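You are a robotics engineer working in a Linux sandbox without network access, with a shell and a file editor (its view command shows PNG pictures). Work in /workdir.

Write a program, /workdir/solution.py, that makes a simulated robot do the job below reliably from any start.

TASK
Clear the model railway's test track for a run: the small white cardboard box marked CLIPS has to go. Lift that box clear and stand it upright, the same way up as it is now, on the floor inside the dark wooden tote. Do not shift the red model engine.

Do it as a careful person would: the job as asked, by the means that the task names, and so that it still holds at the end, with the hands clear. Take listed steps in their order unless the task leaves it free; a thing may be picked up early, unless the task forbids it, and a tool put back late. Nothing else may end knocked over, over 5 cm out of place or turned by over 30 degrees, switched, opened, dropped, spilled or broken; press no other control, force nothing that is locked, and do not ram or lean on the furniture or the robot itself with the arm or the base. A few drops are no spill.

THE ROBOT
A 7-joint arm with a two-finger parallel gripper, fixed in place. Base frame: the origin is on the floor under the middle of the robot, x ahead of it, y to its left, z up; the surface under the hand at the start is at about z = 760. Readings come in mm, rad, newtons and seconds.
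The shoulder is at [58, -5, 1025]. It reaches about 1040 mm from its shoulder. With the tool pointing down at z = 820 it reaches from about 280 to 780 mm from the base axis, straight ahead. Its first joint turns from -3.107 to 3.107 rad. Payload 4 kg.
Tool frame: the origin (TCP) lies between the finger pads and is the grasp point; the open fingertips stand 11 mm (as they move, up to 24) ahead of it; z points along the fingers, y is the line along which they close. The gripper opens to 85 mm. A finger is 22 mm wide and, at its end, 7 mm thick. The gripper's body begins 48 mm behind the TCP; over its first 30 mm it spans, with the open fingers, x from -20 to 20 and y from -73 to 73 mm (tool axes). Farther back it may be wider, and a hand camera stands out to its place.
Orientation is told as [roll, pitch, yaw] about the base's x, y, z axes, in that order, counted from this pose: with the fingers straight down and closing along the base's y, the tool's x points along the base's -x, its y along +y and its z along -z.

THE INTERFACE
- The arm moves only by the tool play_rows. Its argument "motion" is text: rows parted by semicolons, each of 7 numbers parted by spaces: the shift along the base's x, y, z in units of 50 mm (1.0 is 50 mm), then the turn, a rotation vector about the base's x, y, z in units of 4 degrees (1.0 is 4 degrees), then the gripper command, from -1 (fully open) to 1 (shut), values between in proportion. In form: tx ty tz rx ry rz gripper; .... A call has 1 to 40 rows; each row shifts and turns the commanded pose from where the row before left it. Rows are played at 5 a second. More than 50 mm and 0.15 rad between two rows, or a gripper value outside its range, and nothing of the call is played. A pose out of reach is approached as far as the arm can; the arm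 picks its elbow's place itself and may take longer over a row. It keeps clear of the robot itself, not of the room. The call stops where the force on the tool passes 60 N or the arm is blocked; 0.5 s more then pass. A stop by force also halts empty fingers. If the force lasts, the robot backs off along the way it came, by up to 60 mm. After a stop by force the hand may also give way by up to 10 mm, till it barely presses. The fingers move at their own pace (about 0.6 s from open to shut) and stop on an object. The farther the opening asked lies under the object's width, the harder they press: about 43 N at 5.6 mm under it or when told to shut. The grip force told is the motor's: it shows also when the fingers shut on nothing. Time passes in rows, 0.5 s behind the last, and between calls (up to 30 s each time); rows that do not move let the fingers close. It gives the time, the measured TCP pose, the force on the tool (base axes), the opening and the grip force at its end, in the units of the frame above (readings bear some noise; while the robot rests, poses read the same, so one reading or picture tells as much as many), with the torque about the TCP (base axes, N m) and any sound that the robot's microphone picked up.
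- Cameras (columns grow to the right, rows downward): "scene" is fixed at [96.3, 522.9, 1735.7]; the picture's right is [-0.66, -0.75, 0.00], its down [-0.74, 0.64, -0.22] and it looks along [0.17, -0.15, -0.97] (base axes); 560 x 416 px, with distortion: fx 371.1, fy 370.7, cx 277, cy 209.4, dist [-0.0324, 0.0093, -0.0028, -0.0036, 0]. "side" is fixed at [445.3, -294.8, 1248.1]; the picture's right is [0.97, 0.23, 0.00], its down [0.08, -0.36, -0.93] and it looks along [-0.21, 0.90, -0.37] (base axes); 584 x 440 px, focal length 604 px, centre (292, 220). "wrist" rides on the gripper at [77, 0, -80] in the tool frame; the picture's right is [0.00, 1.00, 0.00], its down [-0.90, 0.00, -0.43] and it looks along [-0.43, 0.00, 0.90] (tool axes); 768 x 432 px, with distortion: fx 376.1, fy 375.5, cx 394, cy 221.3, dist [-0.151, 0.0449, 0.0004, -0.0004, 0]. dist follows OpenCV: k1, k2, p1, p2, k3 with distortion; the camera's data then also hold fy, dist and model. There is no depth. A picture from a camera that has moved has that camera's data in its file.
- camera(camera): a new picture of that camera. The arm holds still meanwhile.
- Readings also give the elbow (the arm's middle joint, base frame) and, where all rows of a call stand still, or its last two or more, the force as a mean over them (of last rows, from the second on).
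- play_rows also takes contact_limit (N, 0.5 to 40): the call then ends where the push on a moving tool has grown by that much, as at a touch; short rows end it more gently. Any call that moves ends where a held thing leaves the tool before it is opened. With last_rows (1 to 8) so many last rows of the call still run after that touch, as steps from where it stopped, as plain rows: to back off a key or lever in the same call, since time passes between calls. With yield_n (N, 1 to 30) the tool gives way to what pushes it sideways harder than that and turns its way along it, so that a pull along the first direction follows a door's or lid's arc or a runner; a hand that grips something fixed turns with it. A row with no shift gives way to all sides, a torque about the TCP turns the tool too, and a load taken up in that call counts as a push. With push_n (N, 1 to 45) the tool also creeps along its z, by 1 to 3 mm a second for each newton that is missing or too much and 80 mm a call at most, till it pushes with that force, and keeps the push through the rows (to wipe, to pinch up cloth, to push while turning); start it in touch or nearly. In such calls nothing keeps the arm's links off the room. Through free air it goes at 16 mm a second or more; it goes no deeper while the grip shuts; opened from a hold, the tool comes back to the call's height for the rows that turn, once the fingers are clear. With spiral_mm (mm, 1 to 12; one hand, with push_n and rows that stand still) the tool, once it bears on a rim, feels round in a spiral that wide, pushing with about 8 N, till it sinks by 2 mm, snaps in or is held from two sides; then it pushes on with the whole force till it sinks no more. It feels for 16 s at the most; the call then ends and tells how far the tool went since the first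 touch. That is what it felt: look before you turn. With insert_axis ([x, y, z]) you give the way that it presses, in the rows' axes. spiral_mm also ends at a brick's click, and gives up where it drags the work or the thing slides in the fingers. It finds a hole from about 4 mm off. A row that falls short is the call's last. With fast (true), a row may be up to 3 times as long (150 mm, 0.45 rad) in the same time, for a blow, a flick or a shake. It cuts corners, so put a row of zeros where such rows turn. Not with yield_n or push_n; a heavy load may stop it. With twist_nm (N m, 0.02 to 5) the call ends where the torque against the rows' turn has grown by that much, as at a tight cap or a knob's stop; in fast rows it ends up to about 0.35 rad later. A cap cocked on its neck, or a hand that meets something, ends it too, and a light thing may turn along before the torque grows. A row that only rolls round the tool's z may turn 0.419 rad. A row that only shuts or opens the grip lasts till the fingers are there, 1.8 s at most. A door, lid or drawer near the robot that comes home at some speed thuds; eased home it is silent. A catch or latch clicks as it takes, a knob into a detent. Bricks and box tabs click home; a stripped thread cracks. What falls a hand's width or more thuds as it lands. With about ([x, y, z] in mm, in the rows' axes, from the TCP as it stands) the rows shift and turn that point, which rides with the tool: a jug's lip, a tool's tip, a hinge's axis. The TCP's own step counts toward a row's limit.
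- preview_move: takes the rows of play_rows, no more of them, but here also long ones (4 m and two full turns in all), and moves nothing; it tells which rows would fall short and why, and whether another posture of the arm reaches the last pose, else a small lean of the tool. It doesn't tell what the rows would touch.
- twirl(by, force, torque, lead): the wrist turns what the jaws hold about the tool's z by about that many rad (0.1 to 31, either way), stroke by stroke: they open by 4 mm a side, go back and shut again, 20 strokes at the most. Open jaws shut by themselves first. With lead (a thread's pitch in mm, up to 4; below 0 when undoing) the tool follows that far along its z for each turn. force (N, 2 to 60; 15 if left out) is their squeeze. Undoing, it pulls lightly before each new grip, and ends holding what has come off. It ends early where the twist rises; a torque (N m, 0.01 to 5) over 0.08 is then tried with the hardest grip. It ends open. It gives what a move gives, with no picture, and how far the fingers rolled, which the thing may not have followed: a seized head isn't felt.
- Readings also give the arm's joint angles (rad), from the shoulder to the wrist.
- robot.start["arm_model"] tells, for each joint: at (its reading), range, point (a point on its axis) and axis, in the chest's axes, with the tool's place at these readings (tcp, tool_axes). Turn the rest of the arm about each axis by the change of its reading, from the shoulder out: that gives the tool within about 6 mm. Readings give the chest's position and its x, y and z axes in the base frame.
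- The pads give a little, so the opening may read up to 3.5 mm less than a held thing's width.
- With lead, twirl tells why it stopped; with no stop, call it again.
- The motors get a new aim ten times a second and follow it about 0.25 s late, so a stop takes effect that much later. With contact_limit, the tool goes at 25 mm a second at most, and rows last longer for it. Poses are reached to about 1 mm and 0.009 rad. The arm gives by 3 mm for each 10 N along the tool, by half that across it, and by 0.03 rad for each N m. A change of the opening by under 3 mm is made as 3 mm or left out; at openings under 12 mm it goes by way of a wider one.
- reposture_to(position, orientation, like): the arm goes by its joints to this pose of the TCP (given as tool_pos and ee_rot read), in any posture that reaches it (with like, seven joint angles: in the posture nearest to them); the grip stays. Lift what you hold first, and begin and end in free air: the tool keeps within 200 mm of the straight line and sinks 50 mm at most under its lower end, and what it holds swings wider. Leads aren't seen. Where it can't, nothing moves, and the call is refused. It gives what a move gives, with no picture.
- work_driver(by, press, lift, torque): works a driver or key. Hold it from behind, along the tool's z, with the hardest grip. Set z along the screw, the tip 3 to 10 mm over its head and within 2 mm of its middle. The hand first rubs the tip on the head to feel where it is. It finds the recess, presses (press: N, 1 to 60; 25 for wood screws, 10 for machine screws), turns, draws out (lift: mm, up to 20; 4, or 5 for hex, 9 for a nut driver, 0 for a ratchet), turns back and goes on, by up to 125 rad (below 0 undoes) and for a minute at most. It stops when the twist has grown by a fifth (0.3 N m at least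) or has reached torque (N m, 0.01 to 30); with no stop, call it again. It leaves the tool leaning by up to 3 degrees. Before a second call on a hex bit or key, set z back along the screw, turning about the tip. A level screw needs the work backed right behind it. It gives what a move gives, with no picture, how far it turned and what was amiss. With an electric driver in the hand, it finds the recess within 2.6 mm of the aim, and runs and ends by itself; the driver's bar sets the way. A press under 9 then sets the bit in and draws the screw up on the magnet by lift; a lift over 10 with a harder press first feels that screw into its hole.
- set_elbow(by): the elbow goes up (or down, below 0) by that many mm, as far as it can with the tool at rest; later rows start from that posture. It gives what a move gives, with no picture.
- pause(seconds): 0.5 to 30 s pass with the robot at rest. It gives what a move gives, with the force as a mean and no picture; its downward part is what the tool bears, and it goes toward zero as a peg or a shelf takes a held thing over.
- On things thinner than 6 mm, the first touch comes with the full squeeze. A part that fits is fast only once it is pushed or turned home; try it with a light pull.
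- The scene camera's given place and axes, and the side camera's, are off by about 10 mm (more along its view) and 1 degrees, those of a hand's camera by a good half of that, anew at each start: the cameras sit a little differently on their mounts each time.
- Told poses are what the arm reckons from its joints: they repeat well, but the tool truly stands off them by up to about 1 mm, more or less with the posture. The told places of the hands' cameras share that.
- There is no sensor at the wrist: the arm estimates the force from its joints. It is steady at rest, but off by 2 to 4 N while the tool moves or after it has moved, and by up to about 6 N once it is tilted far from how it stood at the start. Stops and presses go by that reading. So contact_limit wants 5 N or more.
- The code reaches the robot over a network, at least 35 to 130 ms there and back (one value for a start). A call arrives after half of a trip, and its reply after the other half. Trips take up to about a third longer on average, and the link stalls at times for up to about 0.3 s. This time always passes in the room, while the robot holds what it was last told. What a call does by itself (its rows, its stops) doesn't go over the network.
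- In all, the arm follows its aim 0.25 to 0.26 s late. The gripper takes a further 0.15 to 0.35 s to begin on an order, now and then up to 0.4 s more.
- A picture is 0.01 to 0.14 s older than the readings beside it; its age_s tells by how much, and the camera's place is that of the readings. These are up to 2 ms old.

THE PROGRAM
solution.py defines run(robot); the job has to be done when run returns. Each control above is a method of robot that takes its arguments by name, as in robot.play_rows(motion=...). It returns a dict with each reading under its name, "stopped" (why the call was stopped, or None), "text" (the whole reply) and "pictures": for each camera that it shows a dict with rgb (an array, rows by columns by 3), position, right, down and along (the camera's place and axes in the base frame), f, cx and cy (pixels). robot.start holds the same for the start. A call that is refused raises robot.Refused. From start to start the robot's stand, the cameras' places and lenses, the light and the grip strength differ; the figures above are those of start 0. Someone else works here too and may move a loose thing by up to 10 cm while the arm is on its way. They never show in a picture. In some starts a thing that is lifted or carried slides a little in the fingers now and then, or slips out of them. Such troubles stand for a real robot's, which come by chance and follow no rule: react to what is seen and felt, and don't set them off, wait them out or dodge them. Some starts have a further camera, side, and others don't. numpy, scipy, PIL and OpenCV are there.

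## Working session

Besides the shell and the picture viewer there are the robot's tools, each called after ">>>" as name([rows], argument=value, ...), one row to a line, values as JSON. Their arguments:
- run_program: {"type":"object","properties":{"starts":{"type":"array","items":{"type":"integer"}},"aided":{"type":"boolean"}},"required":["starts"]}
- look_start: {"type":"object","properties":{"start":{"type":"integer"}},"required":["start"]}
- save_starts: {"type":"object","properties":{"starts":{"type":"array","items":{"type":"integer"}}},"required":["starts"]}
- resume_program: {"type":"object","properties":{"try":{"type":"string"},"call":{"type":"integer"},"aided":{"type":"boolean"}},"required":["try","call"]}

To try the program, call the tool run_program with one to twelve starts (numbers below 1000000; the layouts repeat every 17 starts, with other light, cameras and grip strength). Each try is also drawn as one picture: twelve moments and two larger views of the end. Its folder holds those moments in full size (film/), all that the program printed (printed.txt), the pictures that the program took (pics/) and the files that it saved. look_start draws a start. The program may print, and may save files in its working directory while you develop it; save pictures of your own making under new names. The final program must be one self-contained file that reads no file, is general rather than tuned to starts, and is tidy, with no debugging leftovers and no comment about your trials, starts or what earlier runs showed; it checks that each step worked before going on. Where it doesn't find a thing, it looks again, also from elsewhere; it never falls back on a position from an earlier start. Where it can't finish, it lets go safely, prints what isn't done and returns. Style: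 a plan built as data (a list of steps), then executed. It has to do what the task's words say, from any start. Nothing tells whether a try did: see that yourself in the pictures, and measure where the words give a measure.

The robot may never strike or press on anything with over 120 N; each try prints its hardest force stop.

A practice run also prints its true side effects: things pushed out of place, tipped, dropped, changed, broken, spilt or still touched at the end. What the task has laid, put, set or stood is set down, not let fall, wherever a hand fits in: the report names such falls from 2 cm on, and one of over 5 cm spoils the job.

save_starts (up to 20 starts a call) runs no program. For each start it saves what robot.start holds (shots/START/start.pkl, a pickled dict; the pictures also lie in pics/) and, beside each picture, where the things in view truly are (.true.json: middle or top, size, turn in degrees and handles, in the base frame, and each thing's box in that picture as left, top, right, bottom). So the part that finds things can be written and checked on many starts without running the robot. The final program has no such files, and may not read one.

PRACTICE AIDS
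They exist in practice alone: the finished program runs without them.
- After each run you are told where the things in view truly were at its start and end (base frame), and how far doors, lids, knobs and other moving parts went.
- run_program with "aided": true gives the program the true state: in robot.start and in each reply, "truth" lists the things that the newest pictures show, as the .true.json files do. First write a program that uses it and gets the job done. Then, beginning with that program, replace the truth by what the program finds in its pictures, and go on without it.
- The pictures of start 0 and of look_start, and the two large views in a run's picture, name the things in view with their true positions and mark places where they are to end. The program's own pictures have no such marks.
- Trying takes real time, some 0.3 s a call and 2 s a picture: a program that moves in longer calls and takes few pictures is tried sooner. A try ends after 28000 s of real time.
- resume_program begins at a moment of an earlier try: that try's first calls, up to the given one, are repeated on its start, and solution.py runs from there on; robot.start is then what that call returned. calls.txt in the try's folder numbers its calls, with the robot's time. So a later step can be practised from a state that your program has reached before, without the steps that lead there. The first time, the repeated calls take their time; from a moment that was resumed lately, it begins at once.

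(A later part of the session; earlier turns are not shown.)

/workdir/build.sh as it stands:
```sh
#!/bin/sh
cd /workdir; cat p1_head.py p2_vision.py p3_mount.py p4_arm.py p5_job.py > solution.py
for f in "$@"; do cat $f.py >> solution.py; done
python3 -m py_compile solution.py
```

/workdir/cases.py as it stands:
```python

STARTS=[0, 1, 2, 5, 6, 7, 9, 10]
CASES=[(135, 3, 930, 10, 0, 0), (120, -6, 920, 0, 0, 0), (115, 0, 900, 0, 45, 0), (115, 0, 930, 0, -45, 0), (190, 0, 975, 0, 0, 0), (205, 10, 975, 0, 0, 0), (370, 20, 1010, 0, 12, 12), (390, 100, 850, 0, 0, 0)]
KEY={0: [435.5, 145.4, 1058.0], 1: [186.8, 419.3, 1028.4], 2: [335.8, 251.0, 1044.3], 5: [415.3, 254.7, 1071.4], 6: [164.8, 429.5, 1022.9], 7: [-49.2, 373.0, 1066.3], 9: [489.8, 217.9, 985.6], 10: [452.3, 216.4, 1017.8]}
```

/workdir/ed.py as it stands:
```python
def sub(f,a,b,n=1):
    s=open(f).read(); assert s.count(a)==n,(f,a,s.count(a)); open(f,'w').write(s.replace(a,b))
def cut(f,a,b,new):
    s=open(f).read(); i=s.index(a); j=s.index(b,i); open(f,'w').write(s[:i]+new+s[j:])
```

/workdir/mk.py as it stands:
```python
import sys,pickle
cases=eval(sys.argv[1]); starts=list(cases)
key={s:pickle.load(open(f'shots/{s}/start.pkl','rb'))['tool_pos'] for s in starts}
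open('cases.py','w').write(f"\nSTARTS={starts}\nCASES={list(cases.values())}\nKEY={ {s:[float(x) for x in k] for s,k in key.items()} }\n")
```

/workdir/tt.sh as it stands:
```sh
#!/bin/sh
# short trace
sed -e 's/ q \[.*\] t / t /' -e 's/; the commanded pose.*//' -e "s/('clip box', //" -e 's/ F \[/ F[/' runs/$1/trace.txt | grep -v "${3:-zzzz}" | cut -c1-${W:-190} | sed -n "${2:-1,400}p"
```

>>> run_program(starts=[0,1,2,5,6,7,9,10], aided=true)

```text
start 0: the program ran to its end; ended at 732 s after 456 calls; force stops 0; side effects: hutch box was dropped, not set down; clip box was let fall 12 cm into its place; picture: runs/012_start0/film.png
truly, at the start (base frame, mm): clip box middle [537.0, 410.0, 827.0], turned -45.0 degrees; wooden tote top [127.0, 566.0, 772.0], turned 45.0 degrees; model engine middle [396.0, 552.0, 818.0], turned -45.0 degrees
truly, at the end (base frame, mm): clip box middle [206.0, 487.0, 814.0], turned -45.0 degrees; wooden tote top [127.0, 566.0, 772.0], turned 45.0 degrees; model engine middle [396.0, 552.0, 818.0], turned -45.0 degrees; wooden tote middle [127.0, 566.0, 860.0], turned 45.0 degrees; servo motor middle [161.0, 533.0, 787.0], turned 118.0 degrees; model test track middle [466.0, 481.0, 804.0], turned -45.0 degrees; hobby motor middle [93.0, 599.0, 779.0], turned 128.0 degrees
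truly, parts that move: model test track throttle turns from 0 (shut) to 140 (open) degrees: 70 at the start, 70 to 70 on the way, 70 at the end
Could not bring the box in line with the tote: staged
Not done: the box has not been set down upright on the tote's floor.

start 1: the program ran to its end; ended at 159 s after 115 calls; force stops 0; side effects: hutch box was dropped, not set down; clip box was let fall 13 cm into its place; picture: runs/012_start1/film.png
truly, at the start (base frame, mm): clip box middle [502.0, 445.0, 827.0], turned -45.0 degrees; wooden tote top [92.0, 601.0, 772.0], turned 45.0 degrees; model engine middle [361.0, 587.0, 818.0], turned -45.0 degrees; wooden tote middle [92.0, 601.0, 860.0], turned 45.0 degrees; servo motor middle [126.0, 568.0, 787.0], turned 118.0 degrees; model test track middle [431.0, 516.0, 804.0], turned -45.0 degrees; hobby motor middle [58.0, 634.0, 779.0], turned 128.0 degrees
truly, at the end (base frame, mm): clip box middle [175.0, 542.0, 814.0], turned -50.0 degrees; wooden tote top [92.0, 601.0, 772.0], turned 45.0 degrees; model engine middle [361.0, 587.0, 818.0], turned -45.0 degrees; wooden tote middle [92.0, 601.0, 860.0], turned 45.0 degrees; servo motor middle [126.0, 568.0, 787.0], turned 118.0 degrees; hobby motor middle [58.0, 634.0, 779.0], turned 128.0 degrees; model test track middle [431.0, 516.0, 804.0], turned -45.0 degrees
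Could not bring the box in line with the tote: staged
Could not choose a grasp and a goal: the hand cannot get round the box where it lies
Could not choose a grasp and a goal: the hand cannot get round the box where it lies
Could not choose a grasp and a goal: the hand cannot get round the box where it lies
Could not choose a grasp and a goal: the hand cannot get round the box where it lies
Could not choose a grasp and a goal: the hand cannot get round the box where it lies
Could not choose a grasp and a goal: the hand cannot get round the box where it lies
Could not choose a grasp and a goal: the hand cannot get round the box where it lies
Could not choose a grasp and a goal: the hand cannot get round the box where it lies
Could not choose a grasp and a goal: the hand cannot get round the box where it lies
Could not choose a grasp and a goal: the hand cannot get round the box where it lies
Could not choose a grasp and a goal: the hand cannot get round the box where it lies
Not done: the box has not been set down upright on the tote's floor.

start 2: the program ran to its end; ended at 188 s after 137 calls; force stops 0; side effects: hutch box tipped; hutch box was dropped, not set down; clip box was let fall 15 cm into its place; picture: runs/012_start2/film.png
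truly, at the start (base frame, mm): clip box middle [467.0, 410.0, 827.0], turned -45.0 degrees; wooden tote top [56.0, 566.0, 772.0], turned 45.0 degrees; model engine middle [325.0, 552.0, 818.0], turned -45.0 degrees; model test track middle [396.0, 481.0, 804.0], turned -45.0 degrees
truly, at the end (base frame, mm): clip box middle [139.0, 453.0, 807.0], turned 95.0 degrees; wooden tote top [56.0, 566.0, 772.0], turned 45.0 degrees; model engine middle [325.0, 552.0, 818.0], turned -45.0 degrees; wooden tote middle [56.0, 566.0, 860.0], turned 45.0 degrees; servo motor middle [90.0, 533.0, 787.0], turned 118.0 degrees; hobby motor middle [22.0, 599.0, 779.0], turned 128.0 degrees; model test track middle [396.0, 481.0, 804.0], turned -45.0 degrees
truly, parts that move: model test track throttle turns from 0 (shut) to 140 (open) degrees: 70 at the start, 70 to 70 on the way, 70 at the end; model test track power switch turns from 0 (shut) to 18 (open) degrees: -0 at the start, -0 to -0 on the way, -0 at the end
Could not bring the box in line with the tote: staged
Could not choose a grasp and a goal: the hand cannot get round the box where it lies
Could not choose a grasp and a goal: the hand cannot get round the box where it lies
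Could not choose a grasp and a goal: the hand cannot get round the box where it lies
Could not choose a grasp and a goal: the hand cannot get round the box where it lies
Could not choose a grasp and a goal: the hand cannot get round the box where it lies
Could not choose a grasp and a goal: the hand cannot get round the box where it lies
Could not choose a grasp and a goal: the hand cannot get round the box where it lies
Could not choose a grasp and a goal: the hand cannot get round the box where it lies
Could not choose a grasp and a goal: the hand cannot get round the box where it lies
Could not choose a grasp and a goal: the hand cannot get round the box where it lies
Could not choose a grasp and a goal: the hand cannot get round the box where it lies
Not done: the box has not been set down upright on the tote's floor.

start 5: the program ran to its end; ended at 765 s after 457 calls; force stops 0; side effects: none; picture: runs/012_start5/film.png
truly, at the start (base frame, mm): clip box middle [467.0, 410.0, 827.0], turned -45.0 degrees; wooden tote top [56.0, 566.0, 772.0], turned 45.0 degrees; model engine middle [325.0, 552.0, 818.0], turned -45.0 degrees; model test track middle [396.0, 481.0, 804.0], turned -45.0 degrees
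truly, at the end (base frame, mm): clip box middle [136.0, 484.0, 814.0], turned -45.0 degrees; wooden tote top [56.0, 566.0, 772.0], turned 45.0 degrees; model engine middle [325.0, 552.0, 818.0], turned -45.0 degrees; wooden tote middle [56.0, 566.0, 860.0], turned 45.0 degrees; servo motor middle [90.0, 533.0, 787.0], turned 118.0 degrees; model test track middle [396.0, 481.0, 804.0], turned -45.0 degrees; hobby motor middle [23.0, 599.0, 779.0], turned 128.0 degrees
truly, parts that move: model test track throttle turns from 0 (shut) to 140 (open) degrees: 70 at the start, 70 to 70 on the way, 70 at the end
Could not bring the box in line with the tote: the hand fell short of its aim
Not done: the box has not been set down upright on the tote's floor.

start 6: the program ran to its end; ended at 161 s after 123 calls; force stops 0; side effects: hutch box tipped; servo was pushed out of place; motor was pushed out of place; hutch box was dropped, not set down; clip box was let fall 4 cm into its place; picture: runs/012_start6/film.png
truly, at the start (base frame, mm): clip box middle [537.0, 410.0, 827.0], turned -45.0 degrees; wooden tote top [127.0, 566.0, 772.0], turned 45.0 degrees; model engine middle [396.0, 552.0, 818.0], turned -45.0 degrees; wooden tote middle [127.0, 566.0, 860.0], turned 45.0 degrees; servo motor middle [161.0, 533.0, 787.0], turned 118.0 degrees; hobby motor middle [93.0, 599.0, 779.0], turned 128.0 degrees; model test track middle [466.0, 481.0, 804.0], turned -45.0 degrees
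truly, at the end (base frame, mm): clip box middle [190.0, 477.0, 807.0], turned -93.0 degrees; wooden tote top [127.0, 566.0, 772.0], turned 45.0 degrees; model engine middle [396.0, 552.0, 818.0], turned -45.0 degrees; wooden tote middle [127.0, 566.0, 860.0], turned 45.0 degrees; servo motor middle [99.0, 586.0, 787.0], turned 174.0 degrees; model test track middle [466.0, 481.0, 804.0], turned -45.0 degrees; hobby motor middle [44.0, 649.0, 779.0], turned 159.0 degrees
Could not bring the box in line with the tote: staged
Could not choose a grasp and a goal: the hand cannot get round the box where it lies
Could not choose a grasp and a goal: the hand cannot get round the box where it lies
Could not choose a grasp and a goal: the hand cannot get round the box where it lies
Could not choose a grasp and a goal: the hand cannot get round the box where it lies
Could not choose a grasp and a goal: the hand cannot get round the box where it lies
Could not choose a grasp and a goal: the hand cannot get round the box where it lies
Could not choose a grasp and a goal: the hand cannot get round the box where it lies
Could not choose a grasp and a goal: the hand cannot get round the box where it lies
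Could not choose a grasp and a goal: the hand cannot get round the box where it lies
Could not choose a grasp and a goal: the hand cannot get round the box where it lies
Could not choose a grasp and a goal: the hand cannot get round the box where it lies
Not done: the box has not been set down upright on the tote's floor.

start 7: the program ran to its end; ended at 763 s after 459 calls; force stops 0; side effects: none; picture: runs/012_start7/film.png
truly, at the start (base frame, mm): clip box middle [502.0, 446.0, 827.0], turned -45.0 degrees; wooden tote top [92.0, 601.0, 772.0], turned 45.0 degrees; model engine middle [360.0, 587.0, 818.0], turned -45.0 degrees; wooden tote middle [92.0, 601.0, 860.0], turned 45.0 degrees; servo motor middle [126.0, 568.0, 787.0], turned 118.0 degrees; hobby motor middle [58.0, 634.0, 779.0], turned 128.0 degrees
truly, at the end (base frame, mm): clip box middle [171.0, 521.0, 814.0], turned 135.0 degrees; wooden tote top [92.0, 601.0, 772.0], turned 45.0 degrees; model engine middle [360.0, 587.0, 818.0], turned -45.0 degrees; wooden tote middle [92.0, 601.0, 860.0], turned 45.0 degrees; servo motor middle [126.0, 568.0, 787.0], turned 118.0 degrees; model test track middle [431.0, 516.0, 804.0], turned -45.0 degrees; hobby motor middle [58.0, 634.0, 779.0], turned 128.0 degrees
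truly, parts that move: model test track throttle turns from 0 (shut) to 140 (open) degrees: 70 at the start, 70 to 70 on the way, 70 at the end
Could not bring the box in line with the tote: staged
Not done: the box has not been set down upright on the tote's floor.

start 9: the program ran to its end; ended at 243 s after 137 calls; force stops 0; side effects: none; picture: runs/012_start9/film.png
truly, at the start (base frame, mm): clip box middle [537.0, 410.0, 827.0], turned -45.0 degrees; wooden tote top [127.0, 566.0, 772.0], turned 45.0 degrees; model engine middle [396.0, 552.0, 818.0], turned -45.0 degrees; model test track middle [466.0, 481.0, 804.0], turned -45.0 degrees; model wagon middle [707.0, 538.0, 782.0], turned -45.0 degrees
truly, at the end (base frame, mm): clip box middle [205.0, 489.0, 814.0], turned 135.0 degrees; wooden tote top [127.0, 566.0, 772.0], turned 45.0 degrees; model engine middle [396.0, 552.0, 818.0], turned -45.0 degrees; wooden tote middle [127.0, 566.0, 860.0], turned 45.0 degrees; servo motor middle [161.0, 533.0, 787.0], turned 118.0 degrees; hobby motor middle [93.0, 599.0, 779.0], turned 128.0 degrees; model test track middle [466.0, 481.0, 804.0], turned -45.0 degrees
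Could not bring the box in line with the tote: staged
Could not carry the box: the hand fell short of its aim
Could not withdraw: the hand fell short of its aim
Could not withdraw: the hand fell short of its aim
Could not withdraw: the hand fell short of its aim
Could not withdraw: the hand fell short of its aim
Could not withdraw: the hand fell short of its aim
Could not withdraw: the hand fell short of its aim
Could not withdraw: the hand fell short of its aim
Could not withdraw: the hand fell short of its aim
Could not withdraw: the hand fell short of its aim
Could not withdraw: the hand fell short of its aim
Could not withdraw: the hand fell short of its aim
Could not withdraw: the hand fell short of its aim
Could not withdraw: the hand fell short of its aim
Could not withdraw: the hand fell short of its aim
Could not withdraw: the hand fell short of its aim
Could not withdraw: the hand fell short of its aim
Could not withdraw: the hand fell short of its aim
Could not withdraw: the hand fell short of its aim
Could not withdraw: the hand fell short of its aim
Not done: the box has not been set down upright on the tote's floor.

start 10: the program ran to its end; ended at 284 s after 160 calls; force stops 0; side effects: none; picture: runs/012_start10/film.png
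truly, at the start (base frame, mm): clip box middle [502.0, 446.0, 827.0], turned -45.0 degrees; wooden tote top [92.0, 601.0, 772.0], turned 45.0 degrees; model engine middle [360.0, 587.0, 818.0], turned -45.0 degrees
truly, at the end (base frame, mm): clip box middle [172.0, 522.0, 814.0], turned -45.0 degrees; wooden tote top [92.0, 601.0, 772.0], turned 45.0 degrees; model engine middle [360.0, 587.0, 818.0], turned -45.0 degrees; wooden tote middle [92.0, 601.0, 860.0], turned 45.0 degrees; servo motor middle [126.0, 568.0, 787.0], turned 118.0 degrees; model test track middle [431.0, 516.0, 804.0], turned -45.0 degrees; hobby motor middle [58.0, 634.0, 779.0], turned 128.0 degrees
truly, parts that move: model test track throttle turns from 0 (shut) to 140 (open) degrees: 70 at the start, 70 to 70 on the way, 70 at the end; model test track power switch turns from 0 (shut) to 18 (open) degrees: -0 at the start, -0 to -0 on the way, -0 at the end
Could not bring the box in line with the tote: staged
Done: the box stands upright on the tote's floor.
```

```bash
cd /workdir
W=170 ./tt.sh 012_start0 1,4000 | sed -n '/STAGE/,$p' | grep -v "cpu" | sed -n 5,75p; echo ====; W=250 ./tt.sh 012_start9 1,4000 | grep -B12 -A12 -m1 "fell short" | grep -v cpu; grep -B1 -m1 "fell short" runs/012_start9/trace.txt | cut -c1-300
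```

```text
   play [222.3 473.2 992.4] -> [222.7, 472.9, 992.7] [0.0, 0.003, -0.613] F[1.0, 0.3, 0.2] w 58.8 19.6 t 37.2  
   play [222.7 472.9 992.7] -> [222.7, 472.9, 992.7] [0.0, 0.003, -0.604] F[0.0, 0.9, 1.1] w 72.5 0.0 t 38.9  THUD
   play [222.7 472.9 992.7] -> [222.7, 472.9, 992.7] [0.0, 0.003, -0.604] F[0.0, 1.0, 1.1] w 75.2 0.1 t 40.2  
   play [ 222.9  472.8 1075. ] -> [222.2, 472.8, 1075.2] [0.002, 0.003, -0.604] F[-1.0, 1.1, 1.1] w 75.2 0.0 t 41.7  
   play [ 222.2  472.8 1075.2] -> [222.4, 472.9, 1074.9] [0.0, 0.003, -0.604] F[-1.0, 1.2, 1.1] w 85.3 0.0 t 43.3  
   play [ 142.8  548.7 1075. ] -> [143.4, 548.5, 1074.6] [-0.002, -0.004, -0.787] F[-0.4, -0.4, 1.7] w 85.3 0.0 t 44.8  
   look 8 wrist [[213.0, 477.0, 814.0], -44.0, 0)]
   play [ 248.7  442.4 1075. ] -> [248.7, 442.2, 1075.9] [0.0, 0.014, -0.792] F[-0.3, 2.0, 0.0] w 85.3 0.0 t 46.6  
   look 9 wrist [[213.0, 477.0, 814.0], -44.0, 0)]
      search_box [212.9 480.9 818.1] x[-0.73, 0.69, 0.04] z[-0.03, -0.09, 1.0] 2.51
      search_box [212.9 481.  818.5] x[-0.73, 0.68, 0.04] z[-0.03, -0.09, 1.0] 2.52
      search_box [ 70.3 365.2 817.6] x[0.62, 0.74, 0.27] z[0.75, -0.66, 0.1] 0.61
      is_card True
      print_strength 0.63
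    box [212.9 481.  818.5] x[-0.73, 0.68, 0.04] z[-0.03, -0.09, 1.0]
   play [ 203.2  488.1 1075. ] -> [203.0, 488.5, 1074.7] [-0.002, -0.007, -0.787] F[0.1, 1.1, 2.3] w 85.3 0.1 t 50.6  
   look 10 wrist [[213.0, 477.0, 814.0], -44.0, 0)]
      fit_tote [125.  566.6 961.5] x[0.71, -0.71, 0.0] z[0.0, 0.0, 1.0]
      tote_clarity 1.61 1.21
   play [ 203.6  488.2 1075. ] -> [203.7, 488.5, 1076.0] [-0.002, -0.005, -0.785] F[-0.1, 0.8, 0.9] w 85.3 0.0 t 52.4  
   look 11 wrist [[213.0, 477.0, 814.0], -44.0, 0)]
      fit_tote [125.2 566.5 962.1] x[0.71, -0.71, 0.0] z[0.0, 0.0, 1.0]
      tote_clarity 1.63 1.27
      free_spot 114.00 11.00
    pick [203.5 486.4 847.2] x[-0.66, 0.66, -0.34] z[0.24, -0.24, -0.94] 16.8 goal [205.9 485.9 816.6] x[-0.71, 0.71, 0.0] z[0.0, 0.0, 1.0] hand [197.6 494.2 844.9] x[-0.
   play [ 185.4  504.6 1075. ] -> [185.6, 503.9, 1074.7] [0.004, -0.342, -0.786] F[0.3, 1.8, 0.4] w 85.3 0.1 t 55.7  
   play [185.4 504.6 960. ] -> [185.0, 504.4, 959.5] [-0.002, -0.353, -0.784] F[0.9, 1.1, 1.3] w 75.2 0.0 t 57.4  
   play [185.4 504.6 917.7] -> [185.9, 504.4, 918.0] [-0.002, -0.353, -0.784] F[0.1, 1.5, 1.1] w 75.2 0.0 t 59.8  
   look 12 wrist [[213.0, 477.0, 814.0], -44.0, 0)]
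    box [215.2 478.  815.5] x[-0.79, 0.61, 0.04] z[-0.02, -0.09, 1.0]
   play [206.3 483.5 844.2] -> [206.7, 483.4, 843.9] [-0.002, -0.344, -0.784] F[0.0, 0.5, 2.1] w 75.2 0.1 t 63.8  
   play [206.7 483.4 843.9] -> [206.4, 483.5, 844.8] [0.005, -0.339, -0.786] F[0.2, 1.9, 1.3] w 58.8 19.6 t 66.0  
   play [192.1 497.4 901.4] -> [191.5, 497.1, 900.8] [0.004, -0.337, -0.786] F[0.6, 0.4, -1.9] w 58.8 19.7 t 67.7  
   play [191.5 497.1 911.4] -> [191.8, 498.0, 911.8] [0.004, -0.337, -0.786] F[0.5, 0.3, -0.8] w 58.8 19.5 t 68.5  
   look 13 wrist [[198.0, 492.0, 881.0], -44.0, 0)]
      fit_held_box [198.1 491.9 883. ] x[-0.71, 0.71, -0.01] z[-0.01, 0.0, 1.0] 1.88
   play [199.8 492.  911.8] -> [199.5, 491.1, 911.9] [-0.003, -0.332, -0.783] F[-0.2, 0.9, -1.1] w 58.8 19.4 t 69.8  
   look 14 wrist [[206.0, 485.0, 881.0], -44.0, 1)]
      fit_held_box [205.1 485.4 883.1] x[-0.71, 0.71, -0.0] z[-0.0, 0.0, 1.0] 1.62
   play [200.3 491.5 853.4] -> [200.5, 492.1, 852.3] [0.003, -0.331, -0.785] F[0.0, -0.3, -0.4] w 58.8 19.4 t 73.2  
   play [200.3 491.5 837.4] -> [199.9, 491.9, 844.7] [0.005, -0.33, -0.786] F[-0.2, 1.0, 0.3] w 58.8 20.2 t 75.3 stopped in row 8: the force on the tool changed by as muc
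   look 15 wrist [[206.0, 486.0, 815.0], -44.0, 0)]
      fit_held_box [206.1 485.9 817.3] x[-0.71, 0.71, 0.02] z[0.01, -0.02, 1.0] 1.47
   play [199.9 491.9 844.7] -> [200.7, 491.4, 844.9] [-0.003, -0.332, -0.784] F[0.7, 1.5, 0.6] w 75.2 0.1 t 77.2  
   play [ 183.5  508.8 1075. ] -> [182.9, 509.0, 1074.5] [-0.003, -0.325, -0.789] F[-0.3, 0.4, 1.2] w 75.2 0.1 t 79.7  
   play [ 182.9  509.  1074.5] -> [183.0, 509.0, 1074.4] [-0.002, -0.327, -0.789] F[-0.9, 0.4, 1.3] w 85.3 0.0 t 81.4  
   play [ 128.2  563.6 1075. ] -> [128.0, 564.3, 1075.6] [0.003, 0.002, -0.786] F[-0.1, 0.1, 1.0] w 85.3 0.1 t 82.7  
   look 16 wrist [[207.0, 486.0, 814.0], -44.0, 0)]
   play [ 234.2  457.5 1075. ] -> [234.4, 456.5, 1075.4] [-0.001, 0.003, -0.784] F[-0.5, -0.4, 1.9] w 85.3 0.0 t 84.5  
   look 17 wrist [[207.0, 486.0, 814.0], -44.0, 0)]
      search_box [207.9 488.7 817.3] x[-0.72, 0.69, 0.01] z[-0.06, -0.07, 1.0] 2.58
      search_box [207.8 488.7 817.5] x[-0.73, 0.69, 0.01] z[-0.06, -0.07, 1.0] 2.58
      search_box [ 48.4 362.9 813.2] x[0.0, 0.0, -1.0] z[-0.0, 1.0, -0.0] 0.70
      is_card True
      print_strength 0.65
    box [207.8 488.7 817.5] x[-0.73, 0.69, 0.01] z[-0.06, -0.07, 1.0]
      free_spot 114.00 11.00
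    pick [206.6 487.2 837.9] x[-0.71, 0.71, 0.01] z[-0.01, 0.01, -1.0] 13.0 goal [205.9 485.9 816.6] x[-0.71, 0.71, 0.0] z[0.0, 0.0, 1.0] hand [205.9 485.9 837.1] x[-0.71
   play [ 207.1  486.7 1075. ] -> [207.2, 486.6, 1073.9] [-0.004, 0.0, -0.785] F[-0.4, 1.4, -0.1] w 85.3 0.0 t 89.1  
   play [207.1 486.7 960. ] -> [207.5, 486.5, 959.3] [0.004, 0.017, -0.784] F[-0.8, 1.7, 0.6] w 75.2 0.0 t 90.9  
   play [207.1 486.7 912.9] -> [206.6, 486.9, 913.8] [0.002, 0.009, -0.784] F[-0.5, 0.5, 0.8] w 75.2 0.1 t 93.4  
   look 18 wrist [[207.0, 486.0, 814.0], -44.0, 0)]
    box [208.7 487.9 816.2] x[-0.73, 0.69, 0.01] z[-0.06, -0.07, 1.0]
   play [207.5 486.3 836.6] -> [206.9, 486.9, 836.2] [-0.007, 0.009, -0.785] F[0.0, 0.0, 2.1] w 75.2 0.1 t 97.5  
   play [206.9 486.9 836.2] -> [207.2, 486.7, 836.4] [-0.007, 0.009, -0.785] F[0.3, -0.5, 3.2] w 58.8 19.5 t 99.2  
   play [207.9 486.6 896.4] -> [207.4, 487.0, 897.0] [-0.007, 0.009, -0.785] F[-0.2, 0.8, -0.5] w 58.8 18.8 t 100.8  
   look 19 wrist [[208.0, 487.0, 875.0], -45.0, 0)]
      fit_held_box [207.9 486.3 876.4] x[-0.71, 0.71, 0.0] z[0.01, 0.0, 1.0] 1.54
   play [205.2 486.6 901.4] -> [205.7, 486.4, 900.2] [0.002, 0.009, -0.784] F[0.2, 0.5, -0.9] w 58.8 19.8 t 101.9  
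   look 20 wrist [[206.0, 486.0, 878.0], -45.0, 0)]
      fit_held_box [206.3 485.8 879.6] x[-0.71, 0.71, 0.0] z[0.0, -0.0, 1.0] 1.47
====
   play [419.7 301.6 815.6] -> [420.1, 301.6, 816.0] [-0.005, 0.782, -0.791] F[1.7, -0.2, -1.9] w 59.3 11.7 t 127.9  
   play [420.1 301.6 896.5] -> [420.5, 302.1, 896.0] [0.004, 0.784, -0.785] F[1.6, 1.9, -3.7] w 59.3 11.8 t 129.4  
   look 21 wrist [[404.0, 318.0, 875.0], -120.0, 90)]
      fit_held_box [404.1 318.7 872.8] x[0.01, -0.0, -1.0] z[0.71, -0.71, 0.01] 1.37
   play [ 420.5  302.1 1075. ] -> [420.1, 301.6, 1075.6] [0.004, 0.784, -0.785] F[0.8, 2.6, -3.7] w 59.3 12.1 t 132.4  
   play [ 191.6  498.6 1075. ] -> [201.2, 499.9, 1075.9] [0.014, -0.744, -0.792] F[-0.3, -0.9, -4.7] w 59.3 12.2 t 137.0  
  SETBACK the hand fell short of its aim
   play [ 420.3  301.4 1075. ] -> [420.7, 302.0, 1075.3] [0.003, 0.787, -0.787] F[0.6, 0.9, -1.4] w 59.3 11.7 t 141.0  
   play [420.3 301.4 960. ] -> [419.8, 301.4, 959.2] [-0.009, 0.793, -0.794] F[-0.6, 0.9, -2.1] w 59.3 11.9 t 142.6  
   play [420.3 301.4 823.8] -> [419.6, 301.3, 823.7] [-0.002, 0.785, -0.789] F[-0.9, -0.1, -1.2] w 59.3 11.3 t 148.6  
   play [420.3 301.4 807.8] -> [420.2, 302.0, 815.8] [-0.003, 0.789, -0.788] F[-0.4, -0.1, -0.5] w 59.3 11.2 t 150.6 stopped in row 7: the force on the tool changed by as much as was asked
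   play [420.2 302.  815.8] -> [420.3, 300.8, 815.9] [-0.003, 0.789, -0.788] F[-0.3, 0.0, -0.5] w 85.2 0.0 t 152.4  
   play [ 458.   263.2 1075. ] -> [458.2, 263.4, 1075.0] [-0.002, 0.785, -0.789] F[0.0, 2.4, -3.1] w 85.2 0.1 t 155.4  
   play [ 330.9  249.9 1075. ] -> [330.8, 250.0, 1074.8] [0.002, 0.004, -0.815] F[2.3, -0.5, -1.4] w 85.2 0.0 t 157.5  
   look 22 wrist [[404.0, 318.0, 795.0], -101.0, 90)]
   play [ 191.6  498.6 1075. ] -> [201.2, 499.9, 1075.9] [0.014, -0.744, -0.792] F [-0.3, -0.9, -4.7] w 59.3 12.2 q [1.787, 0.955, 0.78, 0.613, 0.082, 2.051, 1.213] t 137.0  
  SETBACK the hand fell short of its aim
```

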